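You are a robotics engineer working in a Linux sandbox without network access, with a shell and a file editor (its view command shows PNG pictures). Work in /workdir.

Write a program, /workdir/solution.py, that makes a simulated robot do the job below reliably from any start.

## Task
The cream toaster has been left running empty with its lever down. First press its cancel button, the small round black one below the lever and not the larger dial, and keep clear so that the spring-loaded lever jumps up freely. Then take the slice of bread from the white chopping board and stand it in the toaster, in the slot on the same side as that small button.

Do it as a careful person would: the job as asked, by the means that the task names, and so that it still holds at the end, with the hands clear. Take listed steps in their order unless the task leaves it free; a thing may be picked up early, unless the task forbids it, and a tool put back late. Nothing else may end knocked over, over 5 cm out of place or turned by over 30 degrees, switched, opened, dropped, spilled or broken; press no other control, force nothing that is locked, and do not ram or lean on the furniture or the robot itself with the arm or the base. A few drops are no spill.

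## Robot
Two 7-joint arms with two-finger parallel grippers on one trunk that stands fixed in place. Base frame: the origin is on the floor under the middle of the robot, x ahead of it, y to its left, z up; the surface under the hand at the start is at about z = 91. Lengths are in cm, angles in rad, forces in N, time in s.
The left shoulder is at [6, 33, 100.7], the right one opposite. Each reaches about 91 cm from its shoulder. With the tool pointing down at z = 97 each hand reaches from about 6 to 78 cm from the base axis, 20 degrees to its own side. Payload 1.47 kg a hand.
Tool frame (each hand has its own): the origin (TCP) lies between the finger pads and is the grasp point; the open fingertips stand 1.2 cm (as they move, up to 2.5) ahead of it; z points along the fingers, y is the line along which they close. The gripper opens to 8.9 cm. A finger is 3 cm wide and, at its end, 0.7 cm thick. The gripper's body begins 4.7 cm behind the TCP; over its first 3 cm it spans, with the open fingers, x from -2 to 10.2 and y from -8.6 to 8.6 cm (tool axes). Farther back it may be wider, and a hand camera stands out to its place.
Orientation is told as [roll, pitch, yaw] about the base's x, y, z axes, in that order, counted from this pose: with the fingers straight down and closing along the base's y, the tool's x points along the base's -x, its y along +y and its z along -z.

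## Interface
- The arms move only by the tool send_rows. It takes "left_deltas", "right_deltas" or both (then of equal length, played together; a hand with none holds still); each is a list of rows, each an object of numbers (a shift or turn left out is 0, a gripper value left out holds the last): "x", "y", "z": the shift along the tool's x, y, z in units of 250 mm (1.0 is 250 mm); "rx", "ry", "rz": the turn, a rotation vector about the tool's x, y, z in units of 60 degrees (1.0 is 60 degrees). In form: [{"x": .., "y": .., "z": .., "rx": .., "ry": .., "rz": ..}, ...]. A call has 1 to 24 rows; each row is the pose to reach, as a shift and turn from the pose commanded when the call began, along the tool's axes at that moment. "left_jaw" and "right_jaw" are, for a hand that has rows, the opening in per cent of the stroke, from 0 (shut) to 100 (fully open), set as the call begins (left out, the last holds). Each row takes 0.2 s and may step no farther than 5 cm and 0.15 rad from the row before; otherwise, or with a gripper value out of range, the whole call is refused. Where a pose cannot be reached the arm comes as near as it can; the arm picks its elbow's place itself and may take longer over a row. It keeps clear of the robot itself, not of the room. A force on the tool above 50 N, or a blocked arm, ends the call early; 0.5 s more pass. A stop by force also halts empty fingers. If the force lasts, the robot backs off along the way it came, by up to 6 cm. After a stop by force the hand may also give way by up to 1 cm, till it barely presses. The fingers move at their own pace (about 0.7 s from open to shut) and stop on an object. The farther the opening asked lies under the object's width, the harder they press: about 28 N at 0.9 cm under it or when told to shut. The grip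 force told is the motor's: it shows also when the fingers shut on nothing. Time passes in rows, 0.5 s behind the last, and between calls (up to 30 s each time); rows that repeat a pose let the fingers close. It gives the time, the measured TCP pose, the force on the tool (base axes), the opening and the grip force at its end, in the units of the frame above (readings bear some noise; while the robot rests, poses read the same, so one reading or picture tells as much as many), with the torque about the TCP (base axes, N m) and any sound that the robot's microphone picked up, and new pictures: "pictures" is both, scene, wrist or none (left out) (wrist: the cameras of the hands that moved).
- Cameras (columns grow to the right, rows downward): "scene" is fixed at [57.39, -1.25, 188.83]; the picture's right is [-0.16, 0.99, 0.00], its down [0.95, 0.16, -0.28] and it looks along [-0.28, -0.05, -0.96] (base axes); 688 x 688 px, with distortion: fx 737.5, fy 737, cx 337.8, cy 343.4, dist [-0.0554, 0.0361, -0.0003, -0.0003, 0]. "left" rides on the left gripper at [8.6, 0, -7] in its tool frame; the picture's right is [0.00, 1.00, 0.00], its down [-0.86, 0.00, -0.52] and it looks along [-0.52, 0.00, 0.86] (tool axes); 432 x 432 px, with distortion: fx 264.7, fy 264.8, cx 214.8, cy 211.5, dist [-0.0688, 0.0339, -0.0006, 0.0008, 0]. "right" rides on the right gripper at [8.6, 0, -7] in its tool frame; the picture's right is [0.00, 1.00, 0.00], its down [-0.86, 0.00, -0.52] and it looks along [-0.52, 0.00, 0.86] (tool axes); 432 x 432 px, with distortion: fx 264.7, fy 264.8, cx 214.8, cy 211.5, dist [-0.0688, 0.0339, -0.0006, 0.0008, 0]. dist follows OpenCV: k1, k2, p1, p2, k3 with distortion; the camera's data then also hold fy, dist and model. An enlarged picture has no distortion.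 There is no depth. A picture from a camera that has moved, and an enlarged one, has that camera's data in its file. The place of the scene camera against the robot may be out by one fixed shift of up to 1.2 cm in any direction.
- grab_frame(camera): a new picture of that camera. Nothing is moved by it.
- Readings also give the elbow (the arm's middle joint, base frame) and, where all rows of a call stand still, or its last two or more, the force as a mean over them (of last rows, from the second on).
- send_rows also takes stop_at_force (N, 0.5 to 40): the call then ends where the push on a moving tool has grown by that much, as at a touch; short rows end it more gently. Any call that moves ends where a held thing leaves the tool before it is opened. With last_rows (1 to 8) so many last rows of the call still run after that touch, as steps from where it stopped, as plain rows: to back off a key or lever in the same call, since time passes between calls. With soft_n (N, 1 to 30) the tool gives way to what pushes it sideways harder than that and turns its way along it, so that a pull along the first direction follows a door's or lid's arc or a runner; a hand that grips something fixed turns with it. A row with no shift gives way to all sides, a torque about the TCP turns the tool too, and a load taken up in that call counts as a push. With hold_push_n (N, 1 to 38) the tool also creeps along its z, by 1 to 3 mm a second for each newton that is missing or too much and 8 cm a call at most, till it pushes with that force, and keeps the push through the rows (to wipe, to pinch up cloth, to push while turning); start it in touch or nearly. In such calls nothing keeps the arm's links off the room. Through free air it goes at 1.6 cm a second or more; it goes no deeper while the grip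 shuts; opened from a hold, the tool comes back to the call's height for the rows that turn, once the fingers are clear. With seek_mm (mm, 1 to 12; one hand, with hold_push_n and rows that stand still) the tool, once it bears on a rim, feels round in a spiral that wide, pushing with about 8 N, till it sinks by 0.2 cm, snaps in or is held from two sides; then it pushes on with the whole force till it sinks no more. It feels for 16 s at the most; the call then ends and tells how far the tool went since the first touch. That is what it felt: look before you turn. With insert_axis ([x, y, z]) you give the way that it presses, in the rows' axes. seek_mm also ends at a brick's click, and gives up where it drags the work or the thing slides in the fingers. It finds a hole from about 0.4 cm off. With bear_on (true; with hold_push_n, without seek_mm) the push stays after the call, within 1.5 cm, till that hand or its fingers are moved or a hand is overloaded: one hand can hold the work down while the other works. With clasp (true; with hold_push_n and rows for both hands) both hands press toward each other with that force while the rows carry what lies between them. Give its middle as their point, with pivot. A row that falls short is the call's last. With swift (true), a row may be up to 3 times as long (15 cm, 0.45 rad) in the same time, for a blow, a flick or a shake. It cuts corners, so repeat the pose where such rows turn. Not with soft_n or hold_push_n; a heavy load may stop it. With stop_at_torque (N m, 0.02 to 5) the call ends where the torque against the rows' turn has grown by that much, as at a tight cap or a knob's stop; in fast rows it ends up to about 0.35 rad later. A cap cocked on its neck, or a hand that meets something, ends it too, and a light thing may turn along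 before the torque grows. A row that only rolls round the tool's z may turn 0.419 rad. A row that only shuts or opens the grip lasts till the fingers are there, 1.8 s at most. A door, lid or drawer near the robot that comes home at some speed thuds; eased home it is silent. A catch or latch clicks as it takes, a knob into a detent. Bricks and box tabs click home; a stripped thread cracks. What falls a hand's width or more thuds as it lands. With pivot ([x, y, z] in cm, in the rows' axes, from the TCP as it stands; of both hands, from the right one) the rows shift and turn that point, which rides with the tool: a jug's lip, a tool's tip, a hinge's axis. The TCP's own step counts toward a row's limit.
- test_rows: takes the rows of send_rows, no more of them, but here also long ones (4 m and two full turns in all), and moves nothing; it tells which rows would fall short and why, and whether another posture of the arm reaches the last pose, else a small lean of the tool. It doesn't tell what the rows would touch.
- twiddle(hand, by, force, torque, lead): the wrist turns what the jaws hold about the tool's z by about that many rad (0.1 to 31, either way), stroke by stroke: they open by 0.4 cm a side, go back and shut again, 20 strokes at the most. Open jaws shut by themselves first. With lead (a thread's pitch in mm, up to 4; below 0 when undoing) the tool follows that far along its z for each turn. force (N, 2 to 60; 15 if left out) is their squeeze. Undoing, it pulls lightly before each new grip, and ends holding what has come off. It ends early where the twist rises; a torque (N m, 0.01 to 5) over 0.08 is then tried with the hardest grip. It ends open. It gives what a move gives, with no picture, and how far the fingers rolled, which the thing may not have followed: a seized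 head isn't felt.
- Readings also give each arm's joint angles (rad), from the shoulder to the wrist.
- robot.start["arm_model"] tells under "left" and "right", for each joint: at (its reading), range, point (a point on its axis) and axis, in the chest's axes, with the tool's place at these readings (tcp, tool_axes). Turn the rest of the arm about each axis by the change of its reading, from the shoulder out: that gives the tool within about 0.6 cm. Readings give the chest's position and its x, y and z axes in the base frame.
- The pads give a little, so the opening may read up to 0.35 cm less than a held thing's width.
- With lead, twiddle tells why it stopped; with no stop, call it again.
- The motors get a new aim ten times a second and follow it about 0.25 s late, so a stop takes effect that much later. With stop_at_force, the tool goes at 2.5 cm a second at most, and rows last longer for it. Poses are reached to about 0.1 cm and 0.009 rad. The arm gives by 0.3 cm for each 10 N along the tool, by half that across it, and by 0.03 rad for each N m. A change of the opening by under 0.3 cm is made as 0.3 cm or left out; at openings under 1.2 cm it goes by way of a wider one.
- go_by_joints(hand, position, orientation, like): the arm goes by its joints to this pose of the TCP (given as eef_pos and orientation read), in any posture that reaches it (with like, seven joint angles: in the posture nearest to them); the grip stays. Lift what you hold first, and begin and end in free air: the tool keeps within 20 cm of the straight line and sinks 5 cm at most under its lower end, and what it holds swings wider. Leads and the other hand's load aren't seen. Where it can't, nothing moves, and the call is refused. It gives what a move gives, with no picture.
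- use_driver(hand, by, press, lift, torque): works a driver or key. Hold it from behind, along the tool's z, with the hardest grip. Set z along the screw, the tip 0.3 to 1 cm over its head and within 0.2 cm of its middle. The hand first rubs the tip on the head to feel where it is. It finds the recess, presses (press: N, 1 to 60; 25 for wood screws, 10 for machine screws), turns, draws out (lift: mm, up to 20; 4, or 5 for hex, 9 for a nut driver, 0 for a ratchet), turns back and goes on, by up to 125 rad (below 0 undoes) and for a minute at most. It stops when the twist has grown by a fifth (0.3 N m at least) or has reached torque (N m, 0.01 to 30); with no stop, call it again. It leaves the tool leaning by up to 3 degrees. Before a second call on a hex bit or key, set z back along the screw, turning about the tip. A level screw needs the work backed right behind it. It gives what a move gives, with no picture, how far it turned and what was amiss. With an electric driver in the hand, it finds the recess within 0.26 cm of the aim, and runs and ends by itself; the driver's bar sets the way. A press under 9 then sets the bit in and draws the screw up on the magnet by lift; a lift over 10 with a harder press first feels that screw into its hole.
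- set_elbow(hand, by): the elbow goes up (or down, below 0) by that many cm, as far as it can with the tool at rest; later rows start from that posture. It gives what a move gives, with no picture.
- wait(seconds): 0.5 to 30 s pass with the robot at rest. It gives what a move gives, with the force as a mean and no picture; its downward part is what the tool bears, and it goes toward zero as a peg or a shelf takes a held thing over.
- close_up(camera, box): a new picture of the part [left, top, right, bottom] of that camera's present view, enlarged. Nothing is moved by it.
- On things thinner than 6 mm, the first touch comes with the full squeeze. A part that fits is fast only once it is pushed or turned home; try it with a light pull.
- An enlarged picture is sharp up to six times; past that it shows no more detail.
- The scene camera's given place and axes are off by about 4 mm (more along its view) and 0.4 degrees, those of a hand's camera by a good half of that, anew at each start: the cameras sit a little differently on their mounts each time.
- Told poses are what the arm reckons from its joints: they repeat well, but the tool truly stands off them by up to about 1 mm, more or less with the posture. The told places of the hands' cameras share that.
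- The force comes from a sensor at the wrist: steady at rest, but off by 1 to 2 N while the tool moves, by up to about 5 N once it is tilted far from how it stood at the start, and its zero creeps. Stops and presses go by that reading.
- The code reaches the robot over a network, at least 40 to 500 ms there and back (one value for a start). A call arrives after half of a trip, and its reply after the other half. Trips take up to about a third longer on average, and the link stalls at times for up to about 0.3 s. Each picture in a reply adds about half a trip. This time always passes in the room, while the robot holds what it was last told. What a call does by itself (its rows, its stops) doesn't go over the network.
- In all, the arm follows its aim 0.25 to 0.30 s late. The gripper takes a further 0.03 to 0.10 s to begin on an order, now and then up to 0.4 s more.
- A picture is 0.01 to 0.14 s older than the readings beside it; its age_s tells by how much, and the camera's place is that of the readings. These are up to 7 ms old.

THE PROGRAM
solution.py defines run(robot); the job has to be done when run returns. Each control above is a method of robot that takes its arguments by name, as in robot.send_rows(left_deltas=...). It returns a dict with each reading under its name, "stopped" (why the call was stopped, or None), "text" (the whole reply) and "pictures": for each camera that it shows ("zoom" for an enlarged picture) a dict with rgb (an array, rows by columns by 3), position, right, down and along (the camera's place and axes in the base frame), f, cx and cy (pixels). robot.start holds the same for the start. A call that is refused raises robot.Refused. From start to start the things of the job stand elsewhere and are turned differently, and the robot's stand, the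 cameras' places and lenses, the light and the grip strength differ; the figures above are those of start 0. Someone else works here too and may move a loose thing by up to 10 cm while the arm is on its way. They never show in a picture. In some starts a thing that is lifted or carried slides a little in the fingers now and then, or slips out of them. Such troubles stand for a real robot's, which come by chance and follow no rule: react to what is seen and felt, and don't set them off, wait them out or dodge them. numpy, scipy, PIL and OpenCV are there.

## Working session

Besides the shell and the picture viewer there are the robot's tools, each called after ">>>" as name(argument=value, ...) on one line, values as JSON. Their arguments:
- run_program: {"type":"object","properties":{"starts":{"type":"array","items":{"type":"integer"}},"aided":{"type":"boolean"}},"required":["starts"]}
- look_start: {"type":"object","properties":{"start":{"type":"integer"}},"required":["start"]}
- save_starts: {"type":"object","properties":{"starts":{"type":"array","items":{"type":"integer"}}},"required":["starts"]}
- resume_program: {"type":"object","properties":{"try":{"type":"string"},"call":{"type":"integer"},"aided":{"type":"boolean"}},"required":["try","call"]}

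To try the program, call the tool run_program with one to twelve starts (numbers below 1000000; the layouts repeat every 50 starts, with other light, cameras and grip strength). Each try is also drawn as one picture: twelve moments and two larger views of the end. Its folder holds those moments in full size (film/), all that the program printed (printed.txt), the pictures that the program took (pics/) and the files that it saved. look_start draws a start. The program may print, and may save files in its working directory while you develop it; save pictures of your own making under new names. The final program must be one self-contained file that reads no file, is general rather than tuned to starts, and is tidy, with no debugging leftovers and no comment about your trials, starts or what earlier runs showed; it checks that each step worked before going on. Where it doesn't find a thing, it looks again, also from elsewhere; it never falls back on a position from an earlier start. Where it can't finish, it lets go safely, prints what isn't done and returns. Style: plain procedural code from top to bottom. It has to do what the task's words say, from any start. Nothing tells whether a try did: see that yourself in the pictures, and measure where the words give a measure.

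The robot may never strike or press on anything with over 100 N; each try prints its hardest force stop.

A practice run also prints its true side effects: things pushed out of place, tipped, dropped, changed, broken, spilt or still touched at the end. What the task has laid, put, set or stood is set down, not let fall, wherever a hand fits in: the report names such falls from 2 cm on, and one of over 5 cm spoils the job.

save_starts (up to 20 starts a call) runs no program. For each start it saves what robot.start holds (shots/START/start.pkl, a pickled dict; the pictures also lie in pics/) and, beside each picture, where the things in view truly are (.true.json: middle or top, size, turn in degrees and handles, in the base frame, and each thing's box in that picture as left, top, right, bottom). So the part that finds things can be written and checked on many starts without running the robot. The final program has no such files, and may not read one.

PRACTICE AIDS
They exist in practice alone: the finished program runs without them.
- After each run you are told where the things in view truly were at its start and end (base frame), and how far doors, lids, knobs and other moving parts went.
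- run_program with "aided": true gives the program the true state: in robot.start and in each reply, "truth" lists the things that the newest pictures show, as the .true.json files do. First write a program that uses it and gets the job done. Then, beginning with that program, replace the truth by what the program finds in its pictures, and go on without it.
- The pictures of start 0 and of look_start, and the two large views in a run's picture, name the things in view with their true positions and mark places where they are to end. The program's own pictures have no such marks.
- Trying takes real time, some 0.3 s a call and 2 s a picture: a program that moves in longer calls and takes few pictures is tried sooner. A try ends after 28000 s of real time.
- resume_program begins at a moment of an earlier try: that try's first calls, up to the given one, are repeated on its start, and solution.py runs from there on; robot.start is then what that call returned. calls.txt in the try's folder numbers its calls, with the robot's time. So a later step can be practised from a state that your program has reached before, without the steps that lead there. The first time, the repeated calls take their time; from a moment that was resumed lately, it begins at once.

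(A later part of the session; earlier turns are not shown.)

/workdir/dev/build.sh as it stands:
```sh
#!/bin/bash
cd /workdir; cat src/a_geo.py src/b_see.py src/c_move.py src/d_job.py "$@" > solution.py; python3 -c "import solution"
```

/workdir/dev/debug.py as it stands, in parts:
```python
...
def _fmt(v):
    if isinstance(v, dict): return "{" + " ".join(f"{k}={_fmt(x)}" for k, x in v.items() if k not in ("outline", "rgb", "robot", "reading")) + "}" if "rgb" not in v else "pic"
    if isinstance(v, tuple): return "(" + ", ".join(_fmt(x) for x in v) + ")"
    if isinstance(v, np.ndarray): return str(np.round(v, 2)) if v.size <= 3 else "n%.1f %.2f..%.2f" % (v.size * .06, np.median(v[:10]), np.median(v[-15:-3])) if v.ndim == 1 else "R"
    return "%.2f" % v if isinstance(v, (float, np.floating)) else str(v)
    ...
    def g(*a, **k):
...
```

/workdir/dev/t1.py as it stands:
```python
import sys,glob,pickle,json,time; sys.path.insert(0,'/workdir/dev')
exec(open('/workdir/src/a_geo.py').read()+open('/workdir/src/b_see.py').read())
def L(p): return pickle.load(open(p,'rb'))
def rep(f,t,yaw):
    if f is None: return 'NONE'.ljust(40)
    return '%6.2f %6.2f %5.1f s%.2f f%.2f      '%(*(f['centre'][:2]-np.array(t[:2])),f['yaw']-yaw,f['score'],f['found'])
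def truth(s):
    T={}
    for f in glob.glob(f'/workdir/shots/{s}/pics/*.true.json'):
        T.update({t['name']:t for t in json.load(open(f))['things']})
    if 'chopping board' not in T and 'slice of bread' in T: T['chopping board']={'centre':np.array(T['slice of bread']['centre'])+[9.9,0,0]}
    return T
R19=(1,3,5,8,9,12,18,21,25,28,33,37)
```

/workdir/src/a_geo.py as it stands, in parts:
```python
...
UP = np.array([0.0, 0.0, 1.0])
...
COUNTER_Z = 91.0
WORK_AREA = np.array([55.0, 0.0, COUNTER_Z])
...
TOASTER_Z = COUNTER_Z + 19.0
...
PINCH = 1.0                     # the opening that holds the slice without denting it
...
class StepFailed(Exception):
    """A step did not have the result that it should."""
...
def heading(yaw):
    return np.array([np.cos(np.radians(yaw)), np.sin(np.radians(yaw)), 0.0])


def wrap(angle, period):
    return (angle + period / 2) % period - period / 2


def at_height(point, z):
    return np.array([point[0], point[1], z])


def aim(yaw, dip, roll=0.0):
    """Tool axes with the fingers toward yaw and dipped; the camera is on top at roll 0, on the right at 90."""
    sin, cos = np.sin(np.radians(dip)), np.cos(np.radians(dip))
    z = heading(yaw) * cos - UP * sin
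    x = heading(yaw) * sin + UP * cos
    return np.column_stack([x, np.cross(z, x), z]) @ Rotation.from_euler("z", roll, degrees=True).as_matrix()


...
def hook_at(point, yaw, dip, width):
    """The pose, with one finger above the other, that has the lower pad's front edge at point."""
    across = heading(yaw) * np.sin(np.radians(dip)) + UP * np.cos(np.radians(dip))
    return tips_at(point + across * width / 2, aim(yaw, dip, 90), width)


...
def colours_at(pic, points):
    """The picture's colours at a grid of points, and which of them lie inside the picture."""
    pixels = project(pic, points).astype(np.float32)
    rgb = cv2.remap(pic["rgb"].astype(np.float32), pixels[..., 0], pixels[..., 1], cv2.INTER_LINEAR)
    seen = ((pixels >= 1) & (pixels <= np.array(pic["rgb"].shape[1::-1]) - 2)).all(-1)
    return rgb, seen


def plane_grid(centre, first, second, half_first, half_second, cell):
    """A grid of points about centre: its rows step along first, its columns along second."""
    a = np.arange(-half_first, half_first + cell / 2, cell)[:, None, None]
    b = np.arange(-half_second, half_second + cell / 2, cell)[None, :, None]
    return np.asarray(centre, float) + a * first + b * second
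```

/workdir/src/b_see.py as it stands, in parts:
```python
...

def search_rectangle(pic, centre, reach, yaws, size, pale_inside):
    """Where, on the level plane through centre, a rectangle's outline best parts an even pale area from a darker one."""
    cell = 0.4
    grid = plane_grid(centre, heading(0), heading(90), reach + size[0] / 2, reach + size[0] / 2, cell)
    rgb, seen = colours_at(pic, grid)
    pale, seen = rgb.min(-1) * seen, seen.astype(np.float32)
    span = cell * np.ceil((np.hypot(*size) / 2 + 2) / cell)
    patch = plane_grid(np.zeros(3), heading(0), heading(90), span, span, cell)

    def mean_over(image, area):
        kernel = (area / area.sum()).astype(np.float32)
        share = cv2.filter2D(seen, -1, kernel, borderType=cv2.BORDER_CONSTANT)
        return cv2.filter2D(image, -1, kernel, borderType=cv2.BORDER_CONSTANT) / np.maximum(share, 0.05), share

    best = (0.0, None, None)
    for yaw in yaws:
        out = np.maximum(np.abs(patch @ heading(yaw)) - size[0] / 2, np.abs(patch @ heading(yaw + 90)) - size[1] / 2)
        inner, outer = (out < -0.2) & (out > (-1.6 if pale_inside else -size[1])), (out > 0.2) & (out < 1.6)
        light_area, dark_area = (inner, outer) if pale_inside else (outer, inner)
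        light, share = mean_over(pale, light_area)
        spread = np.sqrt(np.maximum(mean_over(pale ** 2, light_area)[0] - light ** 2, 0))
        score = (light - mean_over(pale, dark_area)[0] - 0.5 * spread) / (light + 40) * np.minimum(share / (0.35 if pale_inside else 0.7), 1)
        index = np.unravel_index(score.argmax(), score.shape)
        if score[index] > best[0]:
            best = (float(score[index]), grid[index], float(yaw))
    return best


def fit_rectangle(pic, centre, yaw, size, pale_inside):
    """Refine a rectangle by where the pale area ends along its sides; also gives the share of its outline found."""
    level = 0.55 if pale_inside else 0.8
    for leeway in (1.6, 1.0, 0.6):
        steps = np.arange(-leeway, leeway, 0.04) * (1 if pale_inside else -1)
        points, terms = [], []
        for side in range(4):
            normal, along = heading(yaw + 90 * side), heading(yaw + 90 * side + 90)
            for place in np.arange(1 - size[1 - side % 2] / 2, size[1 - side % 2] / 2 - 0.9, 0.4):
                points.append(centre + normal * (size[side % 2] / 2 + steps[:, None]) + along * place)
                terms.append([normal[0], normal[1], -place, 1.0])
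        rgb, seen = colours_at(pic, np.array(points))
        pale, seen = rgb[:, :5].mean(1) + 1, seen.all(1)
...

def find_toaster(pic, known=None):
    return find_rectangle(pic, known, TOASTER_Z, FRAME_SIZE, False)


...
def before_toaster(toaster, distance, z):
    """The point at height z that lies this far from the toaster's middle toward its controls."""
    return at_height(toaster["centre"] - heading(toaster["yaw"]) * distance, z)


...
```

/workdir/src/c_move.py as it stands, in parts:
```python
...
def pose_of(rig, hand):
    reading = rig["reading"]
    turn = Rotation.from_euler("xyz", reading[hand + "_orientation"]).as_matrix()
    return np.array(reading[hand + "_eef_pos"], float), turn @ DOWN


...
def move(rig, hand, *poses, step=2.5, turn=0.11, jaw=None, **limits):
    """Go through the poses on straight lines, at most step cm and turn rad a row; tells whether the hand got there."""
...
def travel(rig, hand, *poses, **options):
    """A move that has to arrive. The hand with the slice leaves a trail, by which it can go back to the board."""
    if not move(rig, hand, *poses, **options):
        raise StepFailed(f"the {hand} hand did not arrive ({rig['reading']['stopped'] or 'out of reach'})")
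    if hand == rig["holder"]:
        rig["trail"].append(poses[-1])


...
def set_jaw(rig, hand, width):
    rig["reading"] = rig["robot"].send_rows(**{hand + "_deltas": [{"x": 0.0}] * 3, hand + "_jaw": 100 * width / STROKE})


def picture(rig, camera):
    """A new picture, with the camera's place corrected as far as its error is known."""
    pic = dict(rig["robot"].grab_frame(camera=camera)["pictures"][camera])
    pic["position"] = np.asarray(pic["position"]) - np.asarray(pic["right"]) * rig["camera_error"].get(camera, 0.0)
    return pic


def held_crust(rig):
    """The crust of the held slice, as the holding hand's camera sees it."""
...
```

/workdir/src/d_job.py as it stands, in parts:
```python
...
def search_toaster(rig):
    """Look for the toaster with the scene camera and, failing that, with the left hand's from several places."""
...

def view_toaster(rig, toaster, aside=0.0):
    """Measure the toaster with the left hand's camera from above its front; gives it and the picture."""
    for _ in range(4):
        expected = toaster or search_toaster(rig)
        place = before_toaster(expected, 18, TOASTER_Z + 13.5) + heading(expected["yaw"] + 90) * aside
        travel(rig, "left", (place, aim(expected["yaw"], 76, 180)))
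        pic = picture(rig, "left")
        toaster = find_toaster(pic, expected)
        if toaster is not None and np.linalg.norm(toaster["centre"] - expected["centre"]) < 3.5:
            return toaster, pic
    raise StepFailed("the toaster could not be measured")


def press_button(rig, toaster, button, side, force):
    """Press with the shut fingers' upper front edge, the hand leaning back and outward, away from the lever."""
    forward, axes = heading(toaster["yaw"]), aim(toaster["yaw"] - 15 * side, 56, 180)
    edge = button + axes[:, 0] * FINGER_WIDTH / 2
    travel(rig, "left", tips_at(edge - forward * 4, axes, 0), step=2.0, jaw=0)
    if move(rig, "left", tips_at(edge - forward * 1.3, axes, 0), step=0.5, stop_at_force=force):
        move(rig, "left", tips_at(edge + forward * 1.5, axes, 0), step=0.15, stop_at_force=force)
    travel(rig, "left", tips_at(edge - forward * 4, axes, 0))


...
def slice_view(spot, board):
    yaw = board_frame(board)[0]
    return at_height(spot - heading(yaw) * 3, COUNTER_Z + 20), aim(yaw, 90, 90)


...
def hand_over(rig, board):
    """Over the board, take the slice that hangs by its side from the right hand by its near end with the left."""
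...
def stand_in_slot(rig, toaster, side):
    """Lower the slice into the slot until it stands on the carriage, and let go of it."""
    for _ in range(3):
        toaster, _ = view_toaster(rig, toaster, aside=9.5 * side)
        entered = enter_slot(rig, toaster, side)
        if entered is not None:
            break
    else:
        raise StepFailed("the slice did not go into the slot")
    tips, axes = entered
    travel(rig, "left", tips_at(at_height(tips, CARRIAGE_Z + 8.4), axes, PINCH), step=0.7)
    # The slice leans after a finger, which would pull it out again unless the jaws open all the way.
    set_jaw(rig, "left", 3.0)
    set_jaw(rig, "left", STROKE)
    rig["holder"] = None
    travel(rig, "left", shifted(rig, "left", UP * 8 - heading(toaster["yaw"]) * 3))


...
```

View /workdir/pics/a.png

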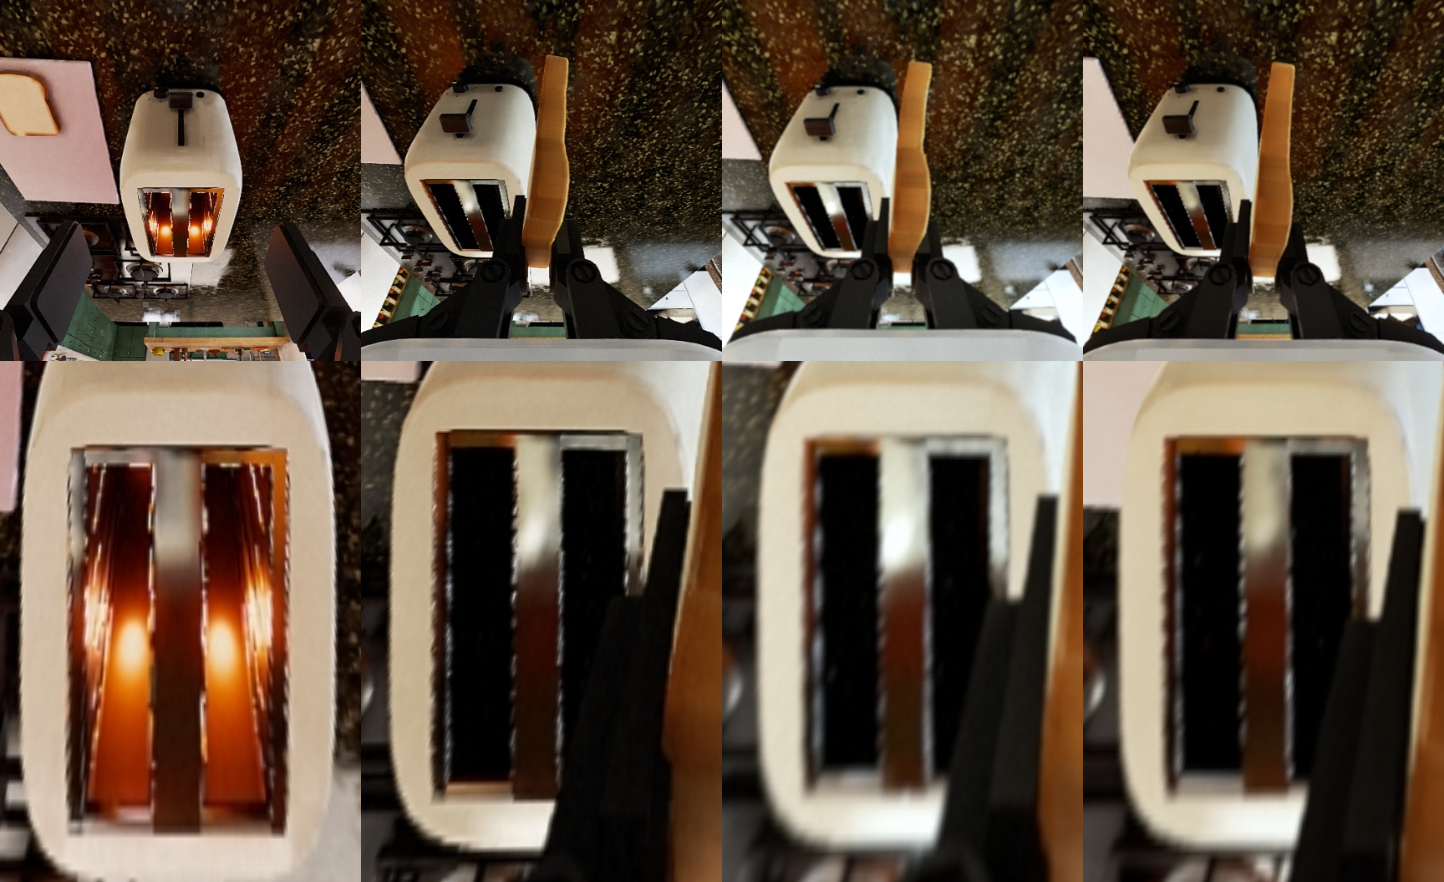

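```bash
cd /workdir; python3 - <<'E'
exec(open('/workdir/dev/t1.py').read())
for d in ('022_start0','022_start2','023_start16'):
    r=L(f'runs/{d}/p12_left.pkl'); print(d,r['r']['left_eef_pos'],np.degrees(r['r']['left_orientation']),truth(int(d.split('start')[1]))['toaster']['centre'],r['pic']['position'])
E
python3 - <<'E'
p='/workdir/src/b_see.py'; s=open(p).read()
a=s.index('def search_rectangle'); b=s.index('def find_toaster')
s=s[:a]+'''def search_rectangle(pic, centre, reach, yaws, size, pale_inside):
    """Where, on the level plane through centre, a rectangle's outline best parts an even pale area from a darker one."""
    cell = 0.4
    grid = plane_grid(centre, heading(0), heading(90), reach + size[0] / 2, reach + size[0] / 2, cell)
    within_reach = np.abs(grid - centre).max(-1) < reach
    rgb, seen = colours_at(pic, grid)
    pale, seen = rgb.min(-1) * seen, seen.astype(np.float32)
    span = cell * np.ceil((np.hypot(*size) / 2 + 2) / cell)
    patch = plane_grid(np.zeros(3), heading(0), heading(90), span, span, cell)

    def mean_over(image, area):
        kernel = (area / area.sum()).astype(np.float32)
        share = cv2.filter2D(seen, -1, kernel, borderType=cv2.BORDER_CONSTANT)
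        return cv2.filter2D(image, -1, kernel, borderType=cv2.BORDER_CONSTANT) / np.maximum(share, 0.05), share

    candidates = []
    for yaw in yaws:
        out = np.maximum(np.abs(patch @ heading(yaw)) - size[0] / 2, np.abs(patch @ heading(yaw + 90)) - size[1] / 2)
        inner, outer = (out < -0.2) & (out > (-1.6 if pale_inside else -size[1])), (out > 0.2) & (out < 1.6)
        light_area, dark_area = (inner, outer) if pale_inside else (outer, inner)
        light, share = mean_over(pale, light_area)
        spread = np.sqrt(np.maximum(mean_over(pale ** 2, light_area)[0] - light ** 2, 0))
        contrast = (light - mean_over(pale, dark_area)[0] - 0.5 * spread) / (light + 40)
        score = contrast * within_reach * np.minimum(share / (0.35 if pale_inside else 0.7), 1)
        index = np.unravel_index(score.argmax(), score.shape)
        candidates.append((float(score[index]), grid[index], float(yaw)))
    return sorted(candidates, key=lambda candidate: -candidate[0])


def fit_rectangle(pic, centre, yaw, size, pale_inside):
    """Refine a rectangle by where the pale area ends along its sides; also gives the share of its outline found.

    Its height is refined too, which takes out the error in the camera's own height.
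    """
    level, z = 0.55 if pale_inside else 0.8, centre[2]
    for leeway in (1.6, 1.2, 0.9, 0.6):
        steps = np.arange(-leeway, leeway, 0.04) * (1 if pale_inside else -1)
        points, terms = [], []
        for side in range(4):
            normal, along = heading(yaw + 90 * side), heading(yaw + 90 * side + 90)
            for place in np.arange(1 - size[1 - side % 2] / 2, size[1 - side % 2] / 2 - 0.9, 0.4):
                point = centre + normal * size[side % 2] / 2 + along * place
                sight = point - pic["position"]
                points.append(point + normal * steps[:, None])
                terms.append([normal[0], normal[1], -(sight @ normal) / sight[2], -place, 1.0])
        rgb, seen = colours_at(pic, np.array(points))
        pale, seen = rgb[:, :5].mean(1) + 1, seen.all(1)
        darker = (rgb / pale[:, None]).min(-1) < level
        usable = seen & darker.any(1) & ~darker[:, :6].any(1) & (pale.min(1) > 50)
        if usable.sum() < 20:
            return 0.0, centre, yaw
        tint = pale[:, 2] / pale[:, 1]
        usable &= np.abs(tint - np.median(tint[usable])) < 0.07
        terms, offsets = np.array(terms)[usable], steps[darker.argmax(1)][usable]
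        weight, stiffness = np.ones(len(offsets)), np.diag([0.1, 0.1, 0.3, 1.0, 5.0])
        for scale in (1.0, 0.5, 0.3, 0.2, 0.15, 0.15):
            pull = terms.T @ (offsets * weight) + stiffness[2] * (z - centre[2])
            change = np.linalg.solve(terms.T @ (terms * weight[:, None]) + stiffness, pull)
            weight = 1 / (1 + ((offsets - terms @ change) / scale) ** 2) ** 2
        centre, yaw = centre + change[:3], yaw + np.degrees(change[3])
    found = (np.abs(offsets - terms @ change) < 0.25).sum() / seen.sum()
    return found * (abs(centre[2] - z) < 0.1 * (pic["position"][2] - z)), centre, yaw


def find_rectangle(pic, known, z, size, pale_inside):
    """A rectangle's middle and the direction of its long side, or None; searched near its known place, if any."""
    if known is None:
        near, reach, yaws = WORK_AREA, 45, np.arange(-90, 90, 4)
    else:
        near, reach, yaws = known["centre"], 14, known["yaw"] + np.arange(-24, 25, 4)
    candidates = search_rectangle(pic, at_height(near, z), reach, yaws, size, pale_inside)[:4]
    fits = [fit_rectangle(pic, centre, yaw, size, pale_inside) for score, centre, yaw in candidates if score > 0.3]
    found, centre, yaw = max(fits, key=lambda fit: fit[0], default=(0.0, None, None))
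    return {"centre": at_height(centre, z), "yaw": wrap(yaw, 180), "found": found, "dz": centre[2] - z} if found > 0.5 else None


'''+s[b:]
open(p,'w').write(s)
E
cat > dev/t15.py <<'E'
exec(open('/workdir/dev/t1.py').read())
# every toaster / board detection in logged runs with its found share
rng=np.random.default_rng(0)
E={}
for d in sorted(glob.glob('/workdir/runs/02[2-9]_*')+glob.glob('/workdir/runs/03*_*')):
    try: lines=open(d+'/log.txt').read().split('\n')
    except: continue
    T=truth(int(d.split('start')[1])%50) if int(d.split('start')[1])%50<40 else None
    if not T: continue
    out=[]
    for l in lines:
        if l.startswith('picture'): n,cam=l.split()[3:5]
        for key,name,tn in (('t','find_toaster','toaster'),('b','find_board','chopping board')):
            if l.startswith(name) and len(out)<5 and key in sys.argv[1]:
                pic=L(f'{d}/p{n}_{cam}.pkl')['pic']; c=np.array(T[tn]['centre']); y0=0 if key=='t' else -3
                f=globals()[name](pic,None if cam=='scene' else {'centre':c+rng.normal(0,1,3),'yaw':y0+rng.normal()})
                if f: E.setdefault(len(out),[]).append([*(f['centre']-c)[:2],f['yaw']-y0])
                out.append('None'.ljust(28) if f is None else 'f%.2f %5.2f %5.2f %5.2f %4.1f'%(f.get('found',0),*(f['centre']-c)[:2],f.get('dz',0),f['yaw']-y0))
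    print(d[-11:],' | '.join(out))
for k,v in E.items(): print(k,np.round(np.mean(v,0),2),np.round(np.std(v,0),2))
E
python3 dev/t15.py t; python3 dev/t15.py b
```

```text
022_start0 [46.01, 19.47, 124.85] [  0.         -22.17346667  -0.05729578] [58.2, 10.0, 100.5] [ 35.42  19.45 128.1 ]
022_start2 [51.36, 24.4, 124.73] [  0.         -21.82969199  -0.11459156] [63.2, 15.0, 100.5] [ 40.82  24.41 128.07]
023_start16 [40.09, 19.46, 123.49] [ -0.11459156 -13.9801702   -0.2864789 ] [58.2, 10.0, 100.5] [ 30.1   19.49 128.22]
/022_start0 f1.00 -0.98 -0.14  0.32  0.5 | f0.89 -0.47 -0.09  0.10 -0.3 | f0.99 -0.40 -0.08  0.06 -0.2 | f0.97 -0.34 -0.01  0.05 -0.2 | f0.87 -0.78 -0.08  0.32 -0.2
022_start10 f1.00 -0.80  0.56  0.18  0.3 | f0.98  0.36 -0.11 -0.25 -0.3 | f0.97  0.26 -0.12 -0.22 -0.3 | f1.00  0.26 -0.15 -0.14 -0.3 | f0.92  0.14 -0.11 -0.07 -0.4
022_start11 f1.00  0.52 -1.03  0.25 -0.1 | f0.99  0.55 -0.24 -0.14 -0.3 | f1.00  0.49 -0.25 -0.12 -0.3 | f1.00  0.43 -0.22  0.08 -0.3 | f0.85  0.17 -0.24  0.18 -0.2
022_start17 f1.00 -1.60  1.37  0.15  0.4 | f0.78 -0.26 -0.16  0.06 -0.0 | f0.94  0.04 -0.20 -0.15 -0.2 | f0.96  0.30 -0.18 -0.24 -0.1 | f0.80 -0.23 -0.19  0.05 -0.1
/022_start2 f1.00 -0.99 -0.14  0.30  0.2 | f0.88 -0.32 -0.21  0.28 -0.1 | f0.84 -0.37 -0.20  0.32 -0.2 | f0.98 -0.09 -0.17  0.16 -0.0 | f0.84 -0.32 -0.21  0.32 -0.1
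/022_start4 f1.00  0.19 -0.28  0.10 -0.5 | f1.00  0.02  0.16 -0.35 -0.3 | f0.81 -0.59  0.16  0.16 -0.3 | f1.00 -0.13  0.10 -0.26  0.1 | f0.55 -0.69  0.14  0.22 -0.1
/022_start6 f1.00  0.64 -0.70  0.21  0.1 | f0.96 -0.26  0.14  0.09  0.1 | f0.83 -0.42  0.17  0.20  0.1 | f0.98 -0.07  0.29  0.10  0.0 | f0.82 -0.41  0.17  0.20  0.1
/022_start7 f1.00 -0.87 -0.09  0.23  0.2 | f0.98  0.22 -0.08 -0.33 -0.3 | f0.98  0.21 -0.07 -0.28 -0.4 | f1.00  0.19 -0.11 -0.24  0.0 | f0.86 -0.01 -0.08 -0.16 -0.3
023_start13 f1.00  1.11  0.07  0.15 -0.3 | f1.00 -0.25 -0.23  0.29 -0.1 | f1.00 -0.15 -0.22  0.20 -0.1 | f0.68 -0.22 -0.21  0.27 -0.3 | f0.73 -0.16 -0.27  0.22 -0.3
023_start15 f1.00 -0.68 -0.48  0.13 -0.4 | f0.99  0.26  0.02 -0.20 -0.2 | f0.98  0.25 -0.00 -0.16 -0.3 | f0.77  0.10  0.03 -0.07 -0.4 | f0.96  0.18  0.02 -0.11 -0.2
023_start16 f0.94 -0.83  0.17  0.36  0.1 | f0.85 -0.74 -0.18  0.42 -0.5 | f0.81 -0.63 -0.15  0.30 -0.4 | f0.62 -0.62 -0.09  0.21 -0.6 | f0.95 -0.83  0.18  0.35  0.1
023_start19 f0.99 -0.90 -0.28  0.18 -0.1 | f0.99 -0.58 -0.13  0.92 -0.3 | f0.99 -0.90 -0.28  0.17 -0.1 | f0.99 -0.68 -0.15  1.02 -0.3 | f0.99 -0.90 -0.28  0.16 -0.1
023_start20 f1.00 -0.56 -0.39  0.25  0.1 | f0.91 -0.43  0.23  0.02  0.1 | f0.84 -0.57  0.26  0.17  0.1 | f0.83 -0.58  0.28  0.19  0.1 | f0.94 -0.39  0.26  0.07  0.1
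023_start22 f1.00  0.14 -1.83  0.14  0.1 | f1.00  0.17  0.22  0.02 -0.2 | f1.00  0.01  0.24  0.12 -0.3 | f0.85 -0.05  0.21  0.00 -0.4 | f0.73 -0.08  0.14  0.05 -0.6
023_start23 f1.00 -0.76  0.29  0.32 -0.3 | f0.77 -0.30 -0.03  0.06 -0.1 | f0.82 -0.33 -0.03  0.08 -0.2 | f0.74 -0.03  0.02 -0.15 -0.3 | f0.53 -0.34 -0.04  0.07 -0.3
023_start24 f1.00  0.05 -0.18  0.14 -0.1 | f1.00 -0.24  0.03  0.19 -0.3 | f0.99 -0.13  0.03  0.11 -0.2 | f0.76 -0.29 -0.00  0.21 -0.3 | f0.65 -0.28  0.01  0.23 -0.5
023_start26 f1.00  0.50  0.03  0.18 -0.6 | f0.83 -0.37  0.07  0.16 -0.1 | f0.83 -0.40  0.07  0.18 -0.1 | f0.69 -0.09  0.10 -0.06 -0.1 | f0.59 -0.68  0.19  0.53  0.1
023_start27 f1.00 -0.04  0.65  0.20  0.1 | f0.83 -0.57  0.19  0.34 -0.0 | f0.83 -0.60  0.19  0.36 -0.0 | f0.73 -0.32  0.15  0.05 -0.1 | f0.56 -0.57  0.18  0.35 -0.1
023_start29 f1.00  1.56  0.20  0.39  0.2 | f1.00  0.01 -0.06 -0.11 -0.3 | f1.00  0.01 -0.07 -0.17 -0.3 | f0.72 -0.23 -0.11 -0.00 -0.3 | f0.91 -0.27 -0.06  0.08 -0.3
023_start30 f1.00 -0.90 -1.38  0.21 -0.1 | f1.00 -0.08 -0.40 -0.17 -0.4 | f1.00 -0.08 -0.41 -0.20 -0.4 | f1.00 -0.04 -0.42 -0.20 -0.3 | f0.66 -0.31 -0.41 -0.00 -0.4
0 [-0.26 -0.18 -0.01] [0.8  0.69 0.29]
1 [-0.16 -0.04 -0.2 ] [0.34 0.17 0.14]
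2 [-0.22 -0.05 -0.2 ] [0.36 0.18 0.15]
3 [-0.13 -0.03 -0.21] [0.29 0.18 0.19]
4 [-0.34 -0.03 -0.18] [0.32 0.19 0.21]
/022_start0 f1.00 -0.78 -0.69  0.44  0.7 | f1.00  0.13  0.30 -0.29 -0.1 | f0.70  0.37 -0.04 -0.00 -0.3
022_start10 f1.00 -0.61  0.39  0.18  0.4 | f1.00 -0.03  0.06 -0.32  0.2 | f0.70  0.18 -0.04 -0.00  0.1
022_start11 f0.75  0.49 -1.08  0.17 -0.1 | f0.93 -0.23 -0.09 -0.35 -0.4 | f0.59  0.10 -0.10  0.00 -0.4
022_start17 f1.00 -1.63  1.46  0.11  0.4 | f1.00 -0.17  0.10 -0.17 -0.2 | f0.70 -0.02 -0.03  0.00 -0.4
/022_start2 f1.00 -0.94 -0.28  0.29  0.3 | f1.00 -0.07 -0.14 -0.41 -0.0 | f0.70  0.25 -0.05 -0.00 -0.2
/022_start4 f1.00  0.15 -0.30 -0.19 -0.6 | f1.00 -0.05 -0.05 -0.32 -0.5 | f0.70  0.23 -0.13  0.00 -0.4
/022_start6 f1.00  0.86 -0.77  0.07  0.1 | f1.00 -0.26 -0.23 -0.46 -0.2 | f0.70  0.10 -0.26 -0.00 -0.1
/022_start7 f1.00 -0.76 -0.26  0.16  0.2 | f1.00 -0.15 -0.06 -0.20  0.2 | f0.70  0.01 -0.09  0.00  0.1
023_start13 f1.00  1.05  0.20 -0.02 -0.2 | f1.00  0.61  0.26 -0.12  0.1 | f0.70  0.68  0.09  0.00 -0.0
023_start15 f1.00 -0.92 -0.57 -0.08 -0.3 | f1.00  0.01 -0.07 -0.30 -0.0 | f0.72  0.18 -0.16 -0.00 -0.1
023_start16 f1.00 -0.93  0.24  0.35 -0.1 | f1.00 -0.22  0.11 -0.10 -0.0 | f0.70 -0.22 -0.09  0.00 -0.2
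023_start19 
023_start20 f1.00 -0.56 -0.40  0.30  0.0 | f1.00  0.22  0.22 -0.12 -0.1 | f0.62  0.28 -0.02  0.00 -0.0 | f0.89 -0.55 -0.40  0.27  0.0 | f0.65  0.29 -0.07  0.00 -0.3
023_start22 f1.00  0.15 -2.43 -0.18  0.1 | f1.00  0.06  0.01 -0.13  0.2 | f0.71  0.17  0.08  0.00  0.2
023_start23 f1.00 -1.08  0.07  0.42 -0.3 | f1.00  0.13 -0.03  0.08 -0.1 | f0.70  0.10 -0.09 -0.00 -0.3
023_start24 f1.00 -0.19 -0.07  0.24 -0.1 | f1.00 -0.16  0.16 -0.18 -0.0 | f0.72  0.05  0.15 -0.00  0.1 | f0.89 -0.19 -0.05  0.26 -0.2 | f0.70  0.02  0.15  0.00  0.1
023_start26 f0.91  0.05  0.03 -0.03 -0.5 | f0.94  0.28  0.28 -0.14 -0.1 | f0.68  0.36  0.04 -0.00 -0.1
023_start27 f0.97  0.02  0.66  0.08  0.3 | f1.00 -0.04  0.03 -0.42  0.3 | f0.70  0.25  0.09  0.00  0.2
023_start29 f1.00  1.64  0.05  0.14  0.1 | f1.00  0.33  0.07 -0.42 -0.2 | f0.71  0.66 -0.03  0.00 -0.3
023_start30 f0.99 -1.07 -1.48  0.03  0.0 | f1.00  0.10 -0.16 -0.19  0.1 | f0.71  0.27 -0.01 -0.00 -0.0 | f0.87 -1.07 -1.49 -0.00 -0.0 | f0.71  0.26 -0.05 -0.00 -0.1
0 [-0.27 -0.28  0.01] [0.82 0.81 0.32]
1 [ 0.03  0.04 -0.05] [0.22 0.15 0.19]
2 [ 0.21 -0.04 -0.11] [0.21 0.1  0.2 ]
3 [-0.6  -0.65 -0.07] [0.36 0.61 0.09]
4 [ 0.19  0.01 -0.09] [0.12 0.1  0.16]
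```

```bash
cd /workdir; for d in runs/022_* runs/023_*; do python3 - $d <<'E'
import sys,re
L=open(sys.argv[1]+'/log.txt').read().split('\n')
o=[]
for i,l in enumerate(L):
    m=re.search(r'(right|left) .* w(\S+) g(\S+)',l)
    if m and 0.5<float(m.group(2))<1.6: o.append(m.group(1)[0]+('J' if l.startswith('set_jaw') else '')+m.group(2)+'/'+m.group(3))
print(sys.argv[1][-11:],' '.join(o[:14]))
E
done; sed -n 1,200p runs/023_start30/calls.txt | sed -n 28,36p | cut -c1-200
```

```text
/022_start0 rJ1.4/0.5 rJ1.01/1.1 r1.01/0.5 r1.01/0.5 lJ1.51/0.0 lJ1.09/1.5 l1.09/1.1 l1.09/1.1 l1.09/0.8 l1.09/1.0 l1.09/1.0
022_start10 rJ1.36/0.0 rJ0.97/0.9 r0.97/0.6 r0.97/0.5 lJ1.52/0.0 lJ0.97/2.3 l0.97/1.9 l0.97/1.9 l0.97/2.0 l0.97/1.8 l0.97/1.6
022_start11 rJ1.36/0.8 rJ0.95/1.2 r0.95/0.9 r0.95/0.2 lJ1.51/0.1 lJ1.09/1.5 l1.04/0.8 l1.04/1.2 l1.04/1.5 l1.04/1.1 l1.04/0.9
022_start17 rJ1.36/0.0 rJ0.99/1.3 r0.99/0.7 r0.99/0.8 lJ1.48/0.0 lJ1.04/1.2 l1.04/1.5 l1.04/1.0 l1.04/1.4 l1.04/1.6 l1.04/1.3
/022_start2 rJ1.44/0.3 rJ0.97/1.2 r0.94/0.5 r0.94/0.6 lJ1.48/0.0 lJ1.04/1.4 l1.04/1.5 l1.04/1.4 l1.04/1.7 l1.04/0.9 l1.04/1.4
/022_start4 rJ1.4/0.4 rJ0.99/0.6 r0.99/0.8 r0.99/0.6 lJ1.52/0.0 lJ1.08/1.5 l1.05/0.8 l1.05/1.5 l1.05/1.0 l1.05/1.7 l1.05/1.6
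/022_start6 rJ1.37/0.0 rJ0.95/0.9 r0.95/1.1 r0.95/1.1 lJ1.51/0.0 lJ1.08/2.0 l1.04/1.7 l1.04/1.0 l1.04/1.8 l1.04/1.1 l1.04/1.4
/022_start7 rJ1.37/0.4 rJ0.96/1.3 r0.96/1.2 r0.96/0.7 lJ1.51/0.0 lJ1.13/1.7 l1.08/1.5 l1.08/0.9 l1.08/0.9 l1.08/1.3 l1.08/1.7
023_start13 rJ1.36/0.4 rJ0.8/1.8 r0.76/1.2 r0.76/1.4 lJ1.48/0.1 lJ0.92/3.2 l0.92/1.9 l0.92/2.5 l0.92/2.6 l0.92/2.4 l0.92/2.0 l0.92/2.8 l0.92/2.3 l0.92/1.9
023_start15 rJ1.37/0.1 rJ1.01/1.0 r0.95/0.6 r0.95/1.0 lJ1.51/0.0 lJ1.12/1.9 l1.08/1.3 l1.08/1.2 l1.08/1.5 l1.08/1.0 l1.08/1.3 l1.08/1.6 l1.08/1.8 l1.08/1.3
023_start16 rJ1.36/0.4 rJ1.0/0.9 r0.96/0.8 r0.96/1.0 lJ1.48/0.4 lJ1.04/2.2 l1.04/1.4 l1.04/1.4 l1.04/1.6 l1.04/1.3 l1.04/1.6 l1.04/1.2 l1.04/1.5 l1.04/1.1
023_start19 
023_start20 
023_start22 rJ1.36/0.2 rJ0.86/1.2 r0.82/1.3 r0.82/0.9 lJ1.48/0.4 lJ0.9/3.3 l0.9/2.9 l0.9/2.7 l0.9/2.6 l0.9/2.8 l0.9/1.8 l0.9/2.0 l0.9/1.9 l0.9/2.5
023_start23 rJ1.36/0.1 rJ0.81/1.8 r0.75/1.1 r0.75/1.4 lJ1.48/0.1 lJ0.87/2.9 l0.84/3.0 l0.84/2.0 l0.84/1.9 l0.84/3.1 l0.84/2.0 l0.84/2.7 l0.84/1.8 l0.84/2.3
023_start24 rJ1.37/0.8 rJ0.95/0.6 r0.95/0.9 r0.95/0.7 lJ1.48/0.0 lJ1.01/2.2 l1.01/1.7 l1.01/1.2 l1.01/1.6 l1.01/1.9 l1.01/1.5 l1.01/2.0 l1.01/1.5 l1.01/1.3
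023_start26 rJ1.41/0.2 rJ1.01/0.8 r1.01/0.4 r1.01/0.6 lJ1.48/0.1 lJ1.08/1.3 l1.04/1.3 l1.04/2.3 l1.04/0.9 l1.04/1.4 l1.04/1.6 l1.04/1.4 l1.04/0.9 l1.04/1.3
023_start27 rJ1.39/0.7 rJ1.0/0.7 r1.0/0.7 r1.0/0.8 lJ1.51/0.0 lJ1.09/1.4 l1.09/1.2 l1.09/1.2 l1.09/1.4 l1.09/1.0 l1.09/1.2 l1.09/1.4 l1.09/2.1 l1.09/1.4
023_start29 rJ1.44/0.0 rJ0.93/1.1 r0.93/0.9 r0.93/0.6 lJ1.48/0.1 lJ1.04/1.9 l1.04/1.6 l1.04/1.0 l1.04/2.0 l1.04/2.1 l1.04/1.9 l1.04/1.0 l1.04/1.6 l1.04/1.9
023_start30 rJ1.36/0.3 rJ0.82/1.5 r0.99/0.0 r0.99/0.0 r0.99/0.0 rJ1.36/0.1 rJ0.95/1.3 r0.92/1.4 r0.92/0.7 lJ1.53/0.0 lJ0.92/2.7 l0.88/1.9 l0.88/2.0 l0.88/2.2
28 46.3 s send_rows
29 48.4 s send_rows
30 50.3 s send_rows
31 51.8 s send_rows
32 53.5 s send_rows
33 58.8 s send_rows
34 59.0 s grab_frame
35 59.2 s grab_frame
36 60.4 s send_rows
```

```bash
cd /workdir; ls runs/023_start30/ runs/023_start30/film | head -50; python3 - <<'E'
import pickle,cv2,numpy as np
L=lambda p:pickle.load(open(p,'rb'))['pic']['rgb']
fs=['runs/023_start30/p08_right.pkl','runs/023_start30/p09_right.pkl','runs/023_start30/p13_right.pkl']
import glob
print(sorted(glob.glob('runs/023_start30/*.pkl')))
cv2.imwrite('pics/a.png',np.hstack([L(f) for f in fs])[...,::-1])
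E
```

```text
runs/023_start30/:
calls.txt
film
film.png
log.txt
p01_scene.pkl
p02_left.pkl
p03_left.pkl
p04_left.pkl
p05_scene.pkl
p06_right.pkl
p07_right.pkl
p08_right.pkl
p09_right.pkl
p10_right.pkl
p11_left.pkl
p12_scene.pkl
p13_right.pkl
p14_right.pkl
p15_right.pkl
p16_left.pkl
p17_left.pkl
p18_left.pkl
p19_left.pkl
p20_left.pkl
p21_left.pkl
pics
printed.txt
solution.py

runs/023_start30/film:
00_0s.png
01_8s.png
02_23s.png
03_35s.png
04_46s.png
05_59s.png
06_78s.png
07_91s.png
08_103s.png
09_116s.png
10_139s.png
11_155s.png
['runs/023_start30/p01_scene.pkl', 'runs/023_start30/p02_left.pkl', 'runs/023_start30/p03_left.pkl', 'runs/023_start30/p04_left.pkl', 'runs/023_start30/p05_scene.pkl', 'runs/023_start30/p06_right.pkl', 'runs/023_start30/p07_right.pkl', 'runs/023_start30/p08_right.pkl', 'runs/023_start30/p09_right.pkl', 'runs/023_start30/p10_right.pkl', 'runs/023_start30/p11_left.pkl', 'runs/023_start30/p12_scene.pkl', 'runs/023_start30/p13_right.pkl', 'runs/023_start30/p14_right.pkl', 'runs/023_start30/p15_right.pkl', 'runs/023_start30/p16_left.pkl', 'runs/023_start30/p17_left.pkl', 'runs/023_start30/p18_left.pkl', 'runs/023_start30/p19_left.pkl', 'runs/023_start30/p20_left.pkl', 'runs/023_start30/p21_left.pkl']
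```

```bash
cd /workdir; python3 - <<'E'
p='src/b_see.py'; s=open(p).read()
s=s.replace('''"yaw": wrap(yaw, 180), "found": found, "dz": centre[2] - z} if found > 0.5 else None''','''"yaw": wrap(yaw, 180)} if found > 0.45 else None''')
open(p,'w').write(s)
p='src/d_job.py'; s=open(p).read()
a=s.index('def view_toaster'); b=s.index('def press_button')
s=s[:a]+'''def view_toaster(rig, toaster, side=0):
    """Measure the toaster with the left hand's camera from above its front; gives it and the picture.

    With a side given, the hand stands out to that side, so that what it holds does not hide the slots.
    """
    before, above, dip = (12.2, 14.8, 68) if side else (18.0, 13.5, 76)
    for aside in (0.0, 2.5, -2.0, 5.0):
        expected = toaster or search_toaster(rig)
        left = heading(expected["yaw"] + 90) * (side * (10 + aside) if side else aside)
        travel(rig, "left", (before_toaster(expected, before, TOASTER_Z + above) + left, aim(expected["yaw"], dip, 180)))
        pic = picture(rig, "left")
        toaster = find_toaster(pic, expected)
        if toaster is not None and np.linalg.norm(toaster["centre"] - expected["centre"]) < 3.5:
            return toaster, pic
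    raise StepFailed("the toaster could not be measured")


'''+s[b:]
s=s.replace("view_toaster(rig, toaster, aside=9.5 * side)","view_toaster(rig, toaster, side)")
s=s.replace("return at_height(spot - heading(yaw) * 3, COUNTER_Z + 20), aim(yaw, 90, 90)","return at_height(spot - heading(yaw) * 3 + heading(yaw - 90) * 2.5, COUNTER_Z + 20), aim(yaw, 90, 90)")
open(p,'w').write(s)
E
cat > dev/f1.py <<'E'


def run(robot):
    rig = {"robot": robot, "reading": robot.start, "camera_error": {}, "holder": None, "trail": []}
    yaw, dip = 87.0, 34
    inward = heading(yaw)
    tip = pose_of(rig, "right")[0] - hook_at(np.zeros(3), yaw, dip, PINCH)[0]
    for up, over, tilt in ((0.5, 0.15, 34), (1, 0.3, 34), (2, 0.6, dip), (3, 1.4, 41), (4, 2.2, 48), (5, 3, 55), (7, 5.5, 72), (9, 8, 90), (12, 9, 90)):
        move(rig, "right", hook_at(tip + UP * up + inward * over, yaw, tilt, PINCH), step=0.9, turn=0.08, pictures="wrist")
        r = rig["reading"]
        print(up, r["right_width"], r["right_gripper_force"], r["stopped"], [t["centre"] for t in r.get("truth") or [] if "bread" in t["name"]])
E
dev/build.sh dev/f1.py
```

```text
(no output)
```

>>> resume_program(try="023_start30", call=32, aided=true)

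```text
start 30: the program ran to its end; ended at 68 s after 9 calls; force stops 0; side effects: bread slice1 is still touched; picture: runs/024_start30/film.png
truly, at the start (base frame, cm): toaster cancel button middle [44.5, 13.0, 94.8], slid to -0.0 (shut 0.0, open 0.2); slice of bread middle [51.4, -23.5, 92.6]; left toaster slot top [58.2, 12.8, 95.5], turned 0.0 degrees; toaster browning dial middle [44.2, 7.0, 94.8], turned to 100.0 degrees (shut 0.0, open 250.0); toaster lever middle [55.1, 10.0, 96.1], slid to 7.52 (shut 0.0, open 7.6); toaster middle [58.2, 10.0, 100.5], turned -90.0 degrees; chopping board middle [61.3, -23.5, 91.4], turned 87.0 degrees
truly, at the end (base frame, cm): toaster cancel button middle [44.5, 13.0, 94.8], slid to -0.0 (shut 0.0, open 0.2); slice of bread middle [51.5, -26.1, 100.1]; left toaster slot top [58.2, 12.8, 103.0], turned 0.0 degrees; chopping board middle [61.3, -23.5, 91.4], turned 87.0 degrees; toaster lever middle [55.1, 10.0, 103.6], slid to -0.0 (shut 0.0, open 7.6); toaster browning dial middle [44.2, 7.0, 94.8], turned to 100.0 degrees (shut 0.0, open 250.0); toaster middle [58.2, 10.0, 100.5], turned -90.0 degrees
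truly, parts that move: toaster cancel button slides from 0 (shut) to 2 (open) mm: -0 at the start, -0 to 0.6 on the way, -0 at the end; toaster browning dial turns from 0 (shut) to 250 (open) degrees: 100 at the start, 100 to 100 on the way, 100 at the end; toaster lever slides from 0 (shut) to 76 (open) mm: 75.2 at the start, -0 to 75.2 on the way, -0 at the end; island chest top drawer slides from 0 (shut) to 440 (open) mm: 0 at the start, 0 to 0 on the way, 0 at the end; island chest second drawer slides from 0 (shut) to 440 (open) mm: 0 at the start, 0 to 0 on the way, 0 at the end
0.5 0.82 1.6 None [[50.9, -31.4, 92.7]]
1 0.82 1.3 None [[50.8, -31.3, 92.9]]
2 0.82 0.9 None [[50.9, -31.2, 93.3]]
3 0.95 0.7 None [[51.0, -30.6, 93.5]]
4 0.95 0.3 None [[51.0, -30.1, 94.0]]
5 0.95 0.7 None [[51.0, -29.6, 94.5]]
7 0.95 1.1 None [[51.1, -28.2, 95.8]]
9 0.95 0.4 None [[51.4, -26.7, 97.2]]
12 0.95 0.5 None [[51.5, -25.9, 100.1]]
```

```bash
cd /workdir; cat > dev/f1.py <<'E'


def run(robot):
    global PINCH
    rig = {"robot": robot, "reading": robot.start, "camera_error": {}, "holder": None, "trail": []}
    def say(tag):
        r = rig["reading"]
        print(tag, r["right_width"], r["right_gripper_force"], r["left_width"], r["left_gripper_force"], r["stopped"], [t["centre"] for t in r.get("truth") or [] if "bread" in t["name"]])
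    PINCH = 0.7
    yaw, dip = 87.0, 34
    inward = heading(yaw)
    set_jaw(rig, "right", PINCH); say("shut")
    tip = pose_of(rig, "right")[0] - hook_at(np.zeros(3), yaw, dip, PINCH)[0]
    arc = [hook_at(tip + UP * up + inward * over, yaw, tilt, PINCH) for up, over, tilt in ((2, 0.6, dip), (5, 3, 55), (9, 8, 90), (12, 9, 90))]
    move(rig, "right", *arc, step=0.9, turn=0.08, pictures="wrist"); say("lifted")
    rig["holder"] = "right"
    print(_fmt(held_crust(rig)))
    hand_over(rig, {"centre": np.array([61.3, -23.5, 91.9]), "yaw": -3.0}); say("passed")
    for w in (0.7, 0.4):
        set_jaw(rig, "left", w); say("left %.1f" % w)
        rig["reading"] = robot.wait(seconds=1); say("  ")
E
dev/build.sh dev/debug.py dev/f1.py; rm -f log.txt
```

```text
(no output)
```

>>> resume_program(try="023_start30", call=31, aided=true)

```text
start 30: the program crashed; ended at 64 s after 7 calls; force stops 0; side effects: none; picture: runs/025_start30/film.png
truly, at the start (base frame, cm): toaster cancel button middle [44.5, 13.0, 94.8], slid to -0.0 (shut 0.0, open 0.2); slice of bread middle [51.4, -23.5, 92.6]; left toaster slot top [58.2, 12.8, 95.5], turned 0.0 degrees; toaster browning dial middle [44.2, 7.0, 94.8], turned to 100.0 degrees (shut 0.0, open 250.0); toaster lever middle [55.1, 10.0, 96.1], slid to 7.52 (shut 0.0, open 7.6); toaster middle [58.2, 10.0, 100.5], turned -90.0 degrees; chopping board middle [61.3, -23.5, 91.4], turned 87.0 degrees
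truly, at the end (base frame, cm): slice of bread middle [50.1, -32.0, 92.6]; left toaster slot top [58.2, 12.8, 103.0], turned 0.0 degrees; chopping board middle [61.3, -23.5, 91.4], turned 87.0 degrees; toaster browning dial middle [44.2, 7.0, 94.8], turned to 100.0 degrees (shut 0.0, open 250.0); toaster lever middle [55.1, 10.0, 103.6], slid to -0.0 (shut 0.0, open 7.6); toaster middle [58.2, 10.0, 100.5], turned -90.0 degrees
truly, parts that move: toaster cancel button slides from 0 (shut) to 2 (open) mm: -0 at the start, -0 to 0.6 on the way, -0 at the end; toaster browning dial turns from 0 (shut) to 250 (open) degrees: 100 at the start, 100 to 100 on the way, 100 at the end; toaster lever slides from 0 (shut) to 76 (open) mm: 75.2 at the start, -0 to 75.2 on the way, -0 at the end
shut 0.41 5.4 8.87 0.0 None [[50.8, -31.4, 92.6]]
lifted 0.65 0.6 8.87 0.1 stopped in row 12 (right hand): the held thing left the tool; the commanded pose is now the measured one [[51.0, -29.2, 95.1]]
n3.8 0.12..-1.08
Traceback (most recent call last):
  File "solution.py", line 752, in run
    hand_over(rig, {"centre": np.array([61.3, -23.5, 91.9]), "yaw": -3.0}); say("passed")
    ~~~~~~~~~^^^^^^^^^^^^^^^^^^^^^^^^^^^^^^^^^^^^^^^^^^^^^^^^^^^^^^^^^^^^^
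  File "solution.py", line 722, in g
    out = f(*a, **k); line = f"{name} -> {_fmt(out)}"
  File "solution.py", line 580, in hand_over
    raise StepFailed("the slice is not where it should hang")
<run_path>.StepFailed: the slice is not where it should hang
```

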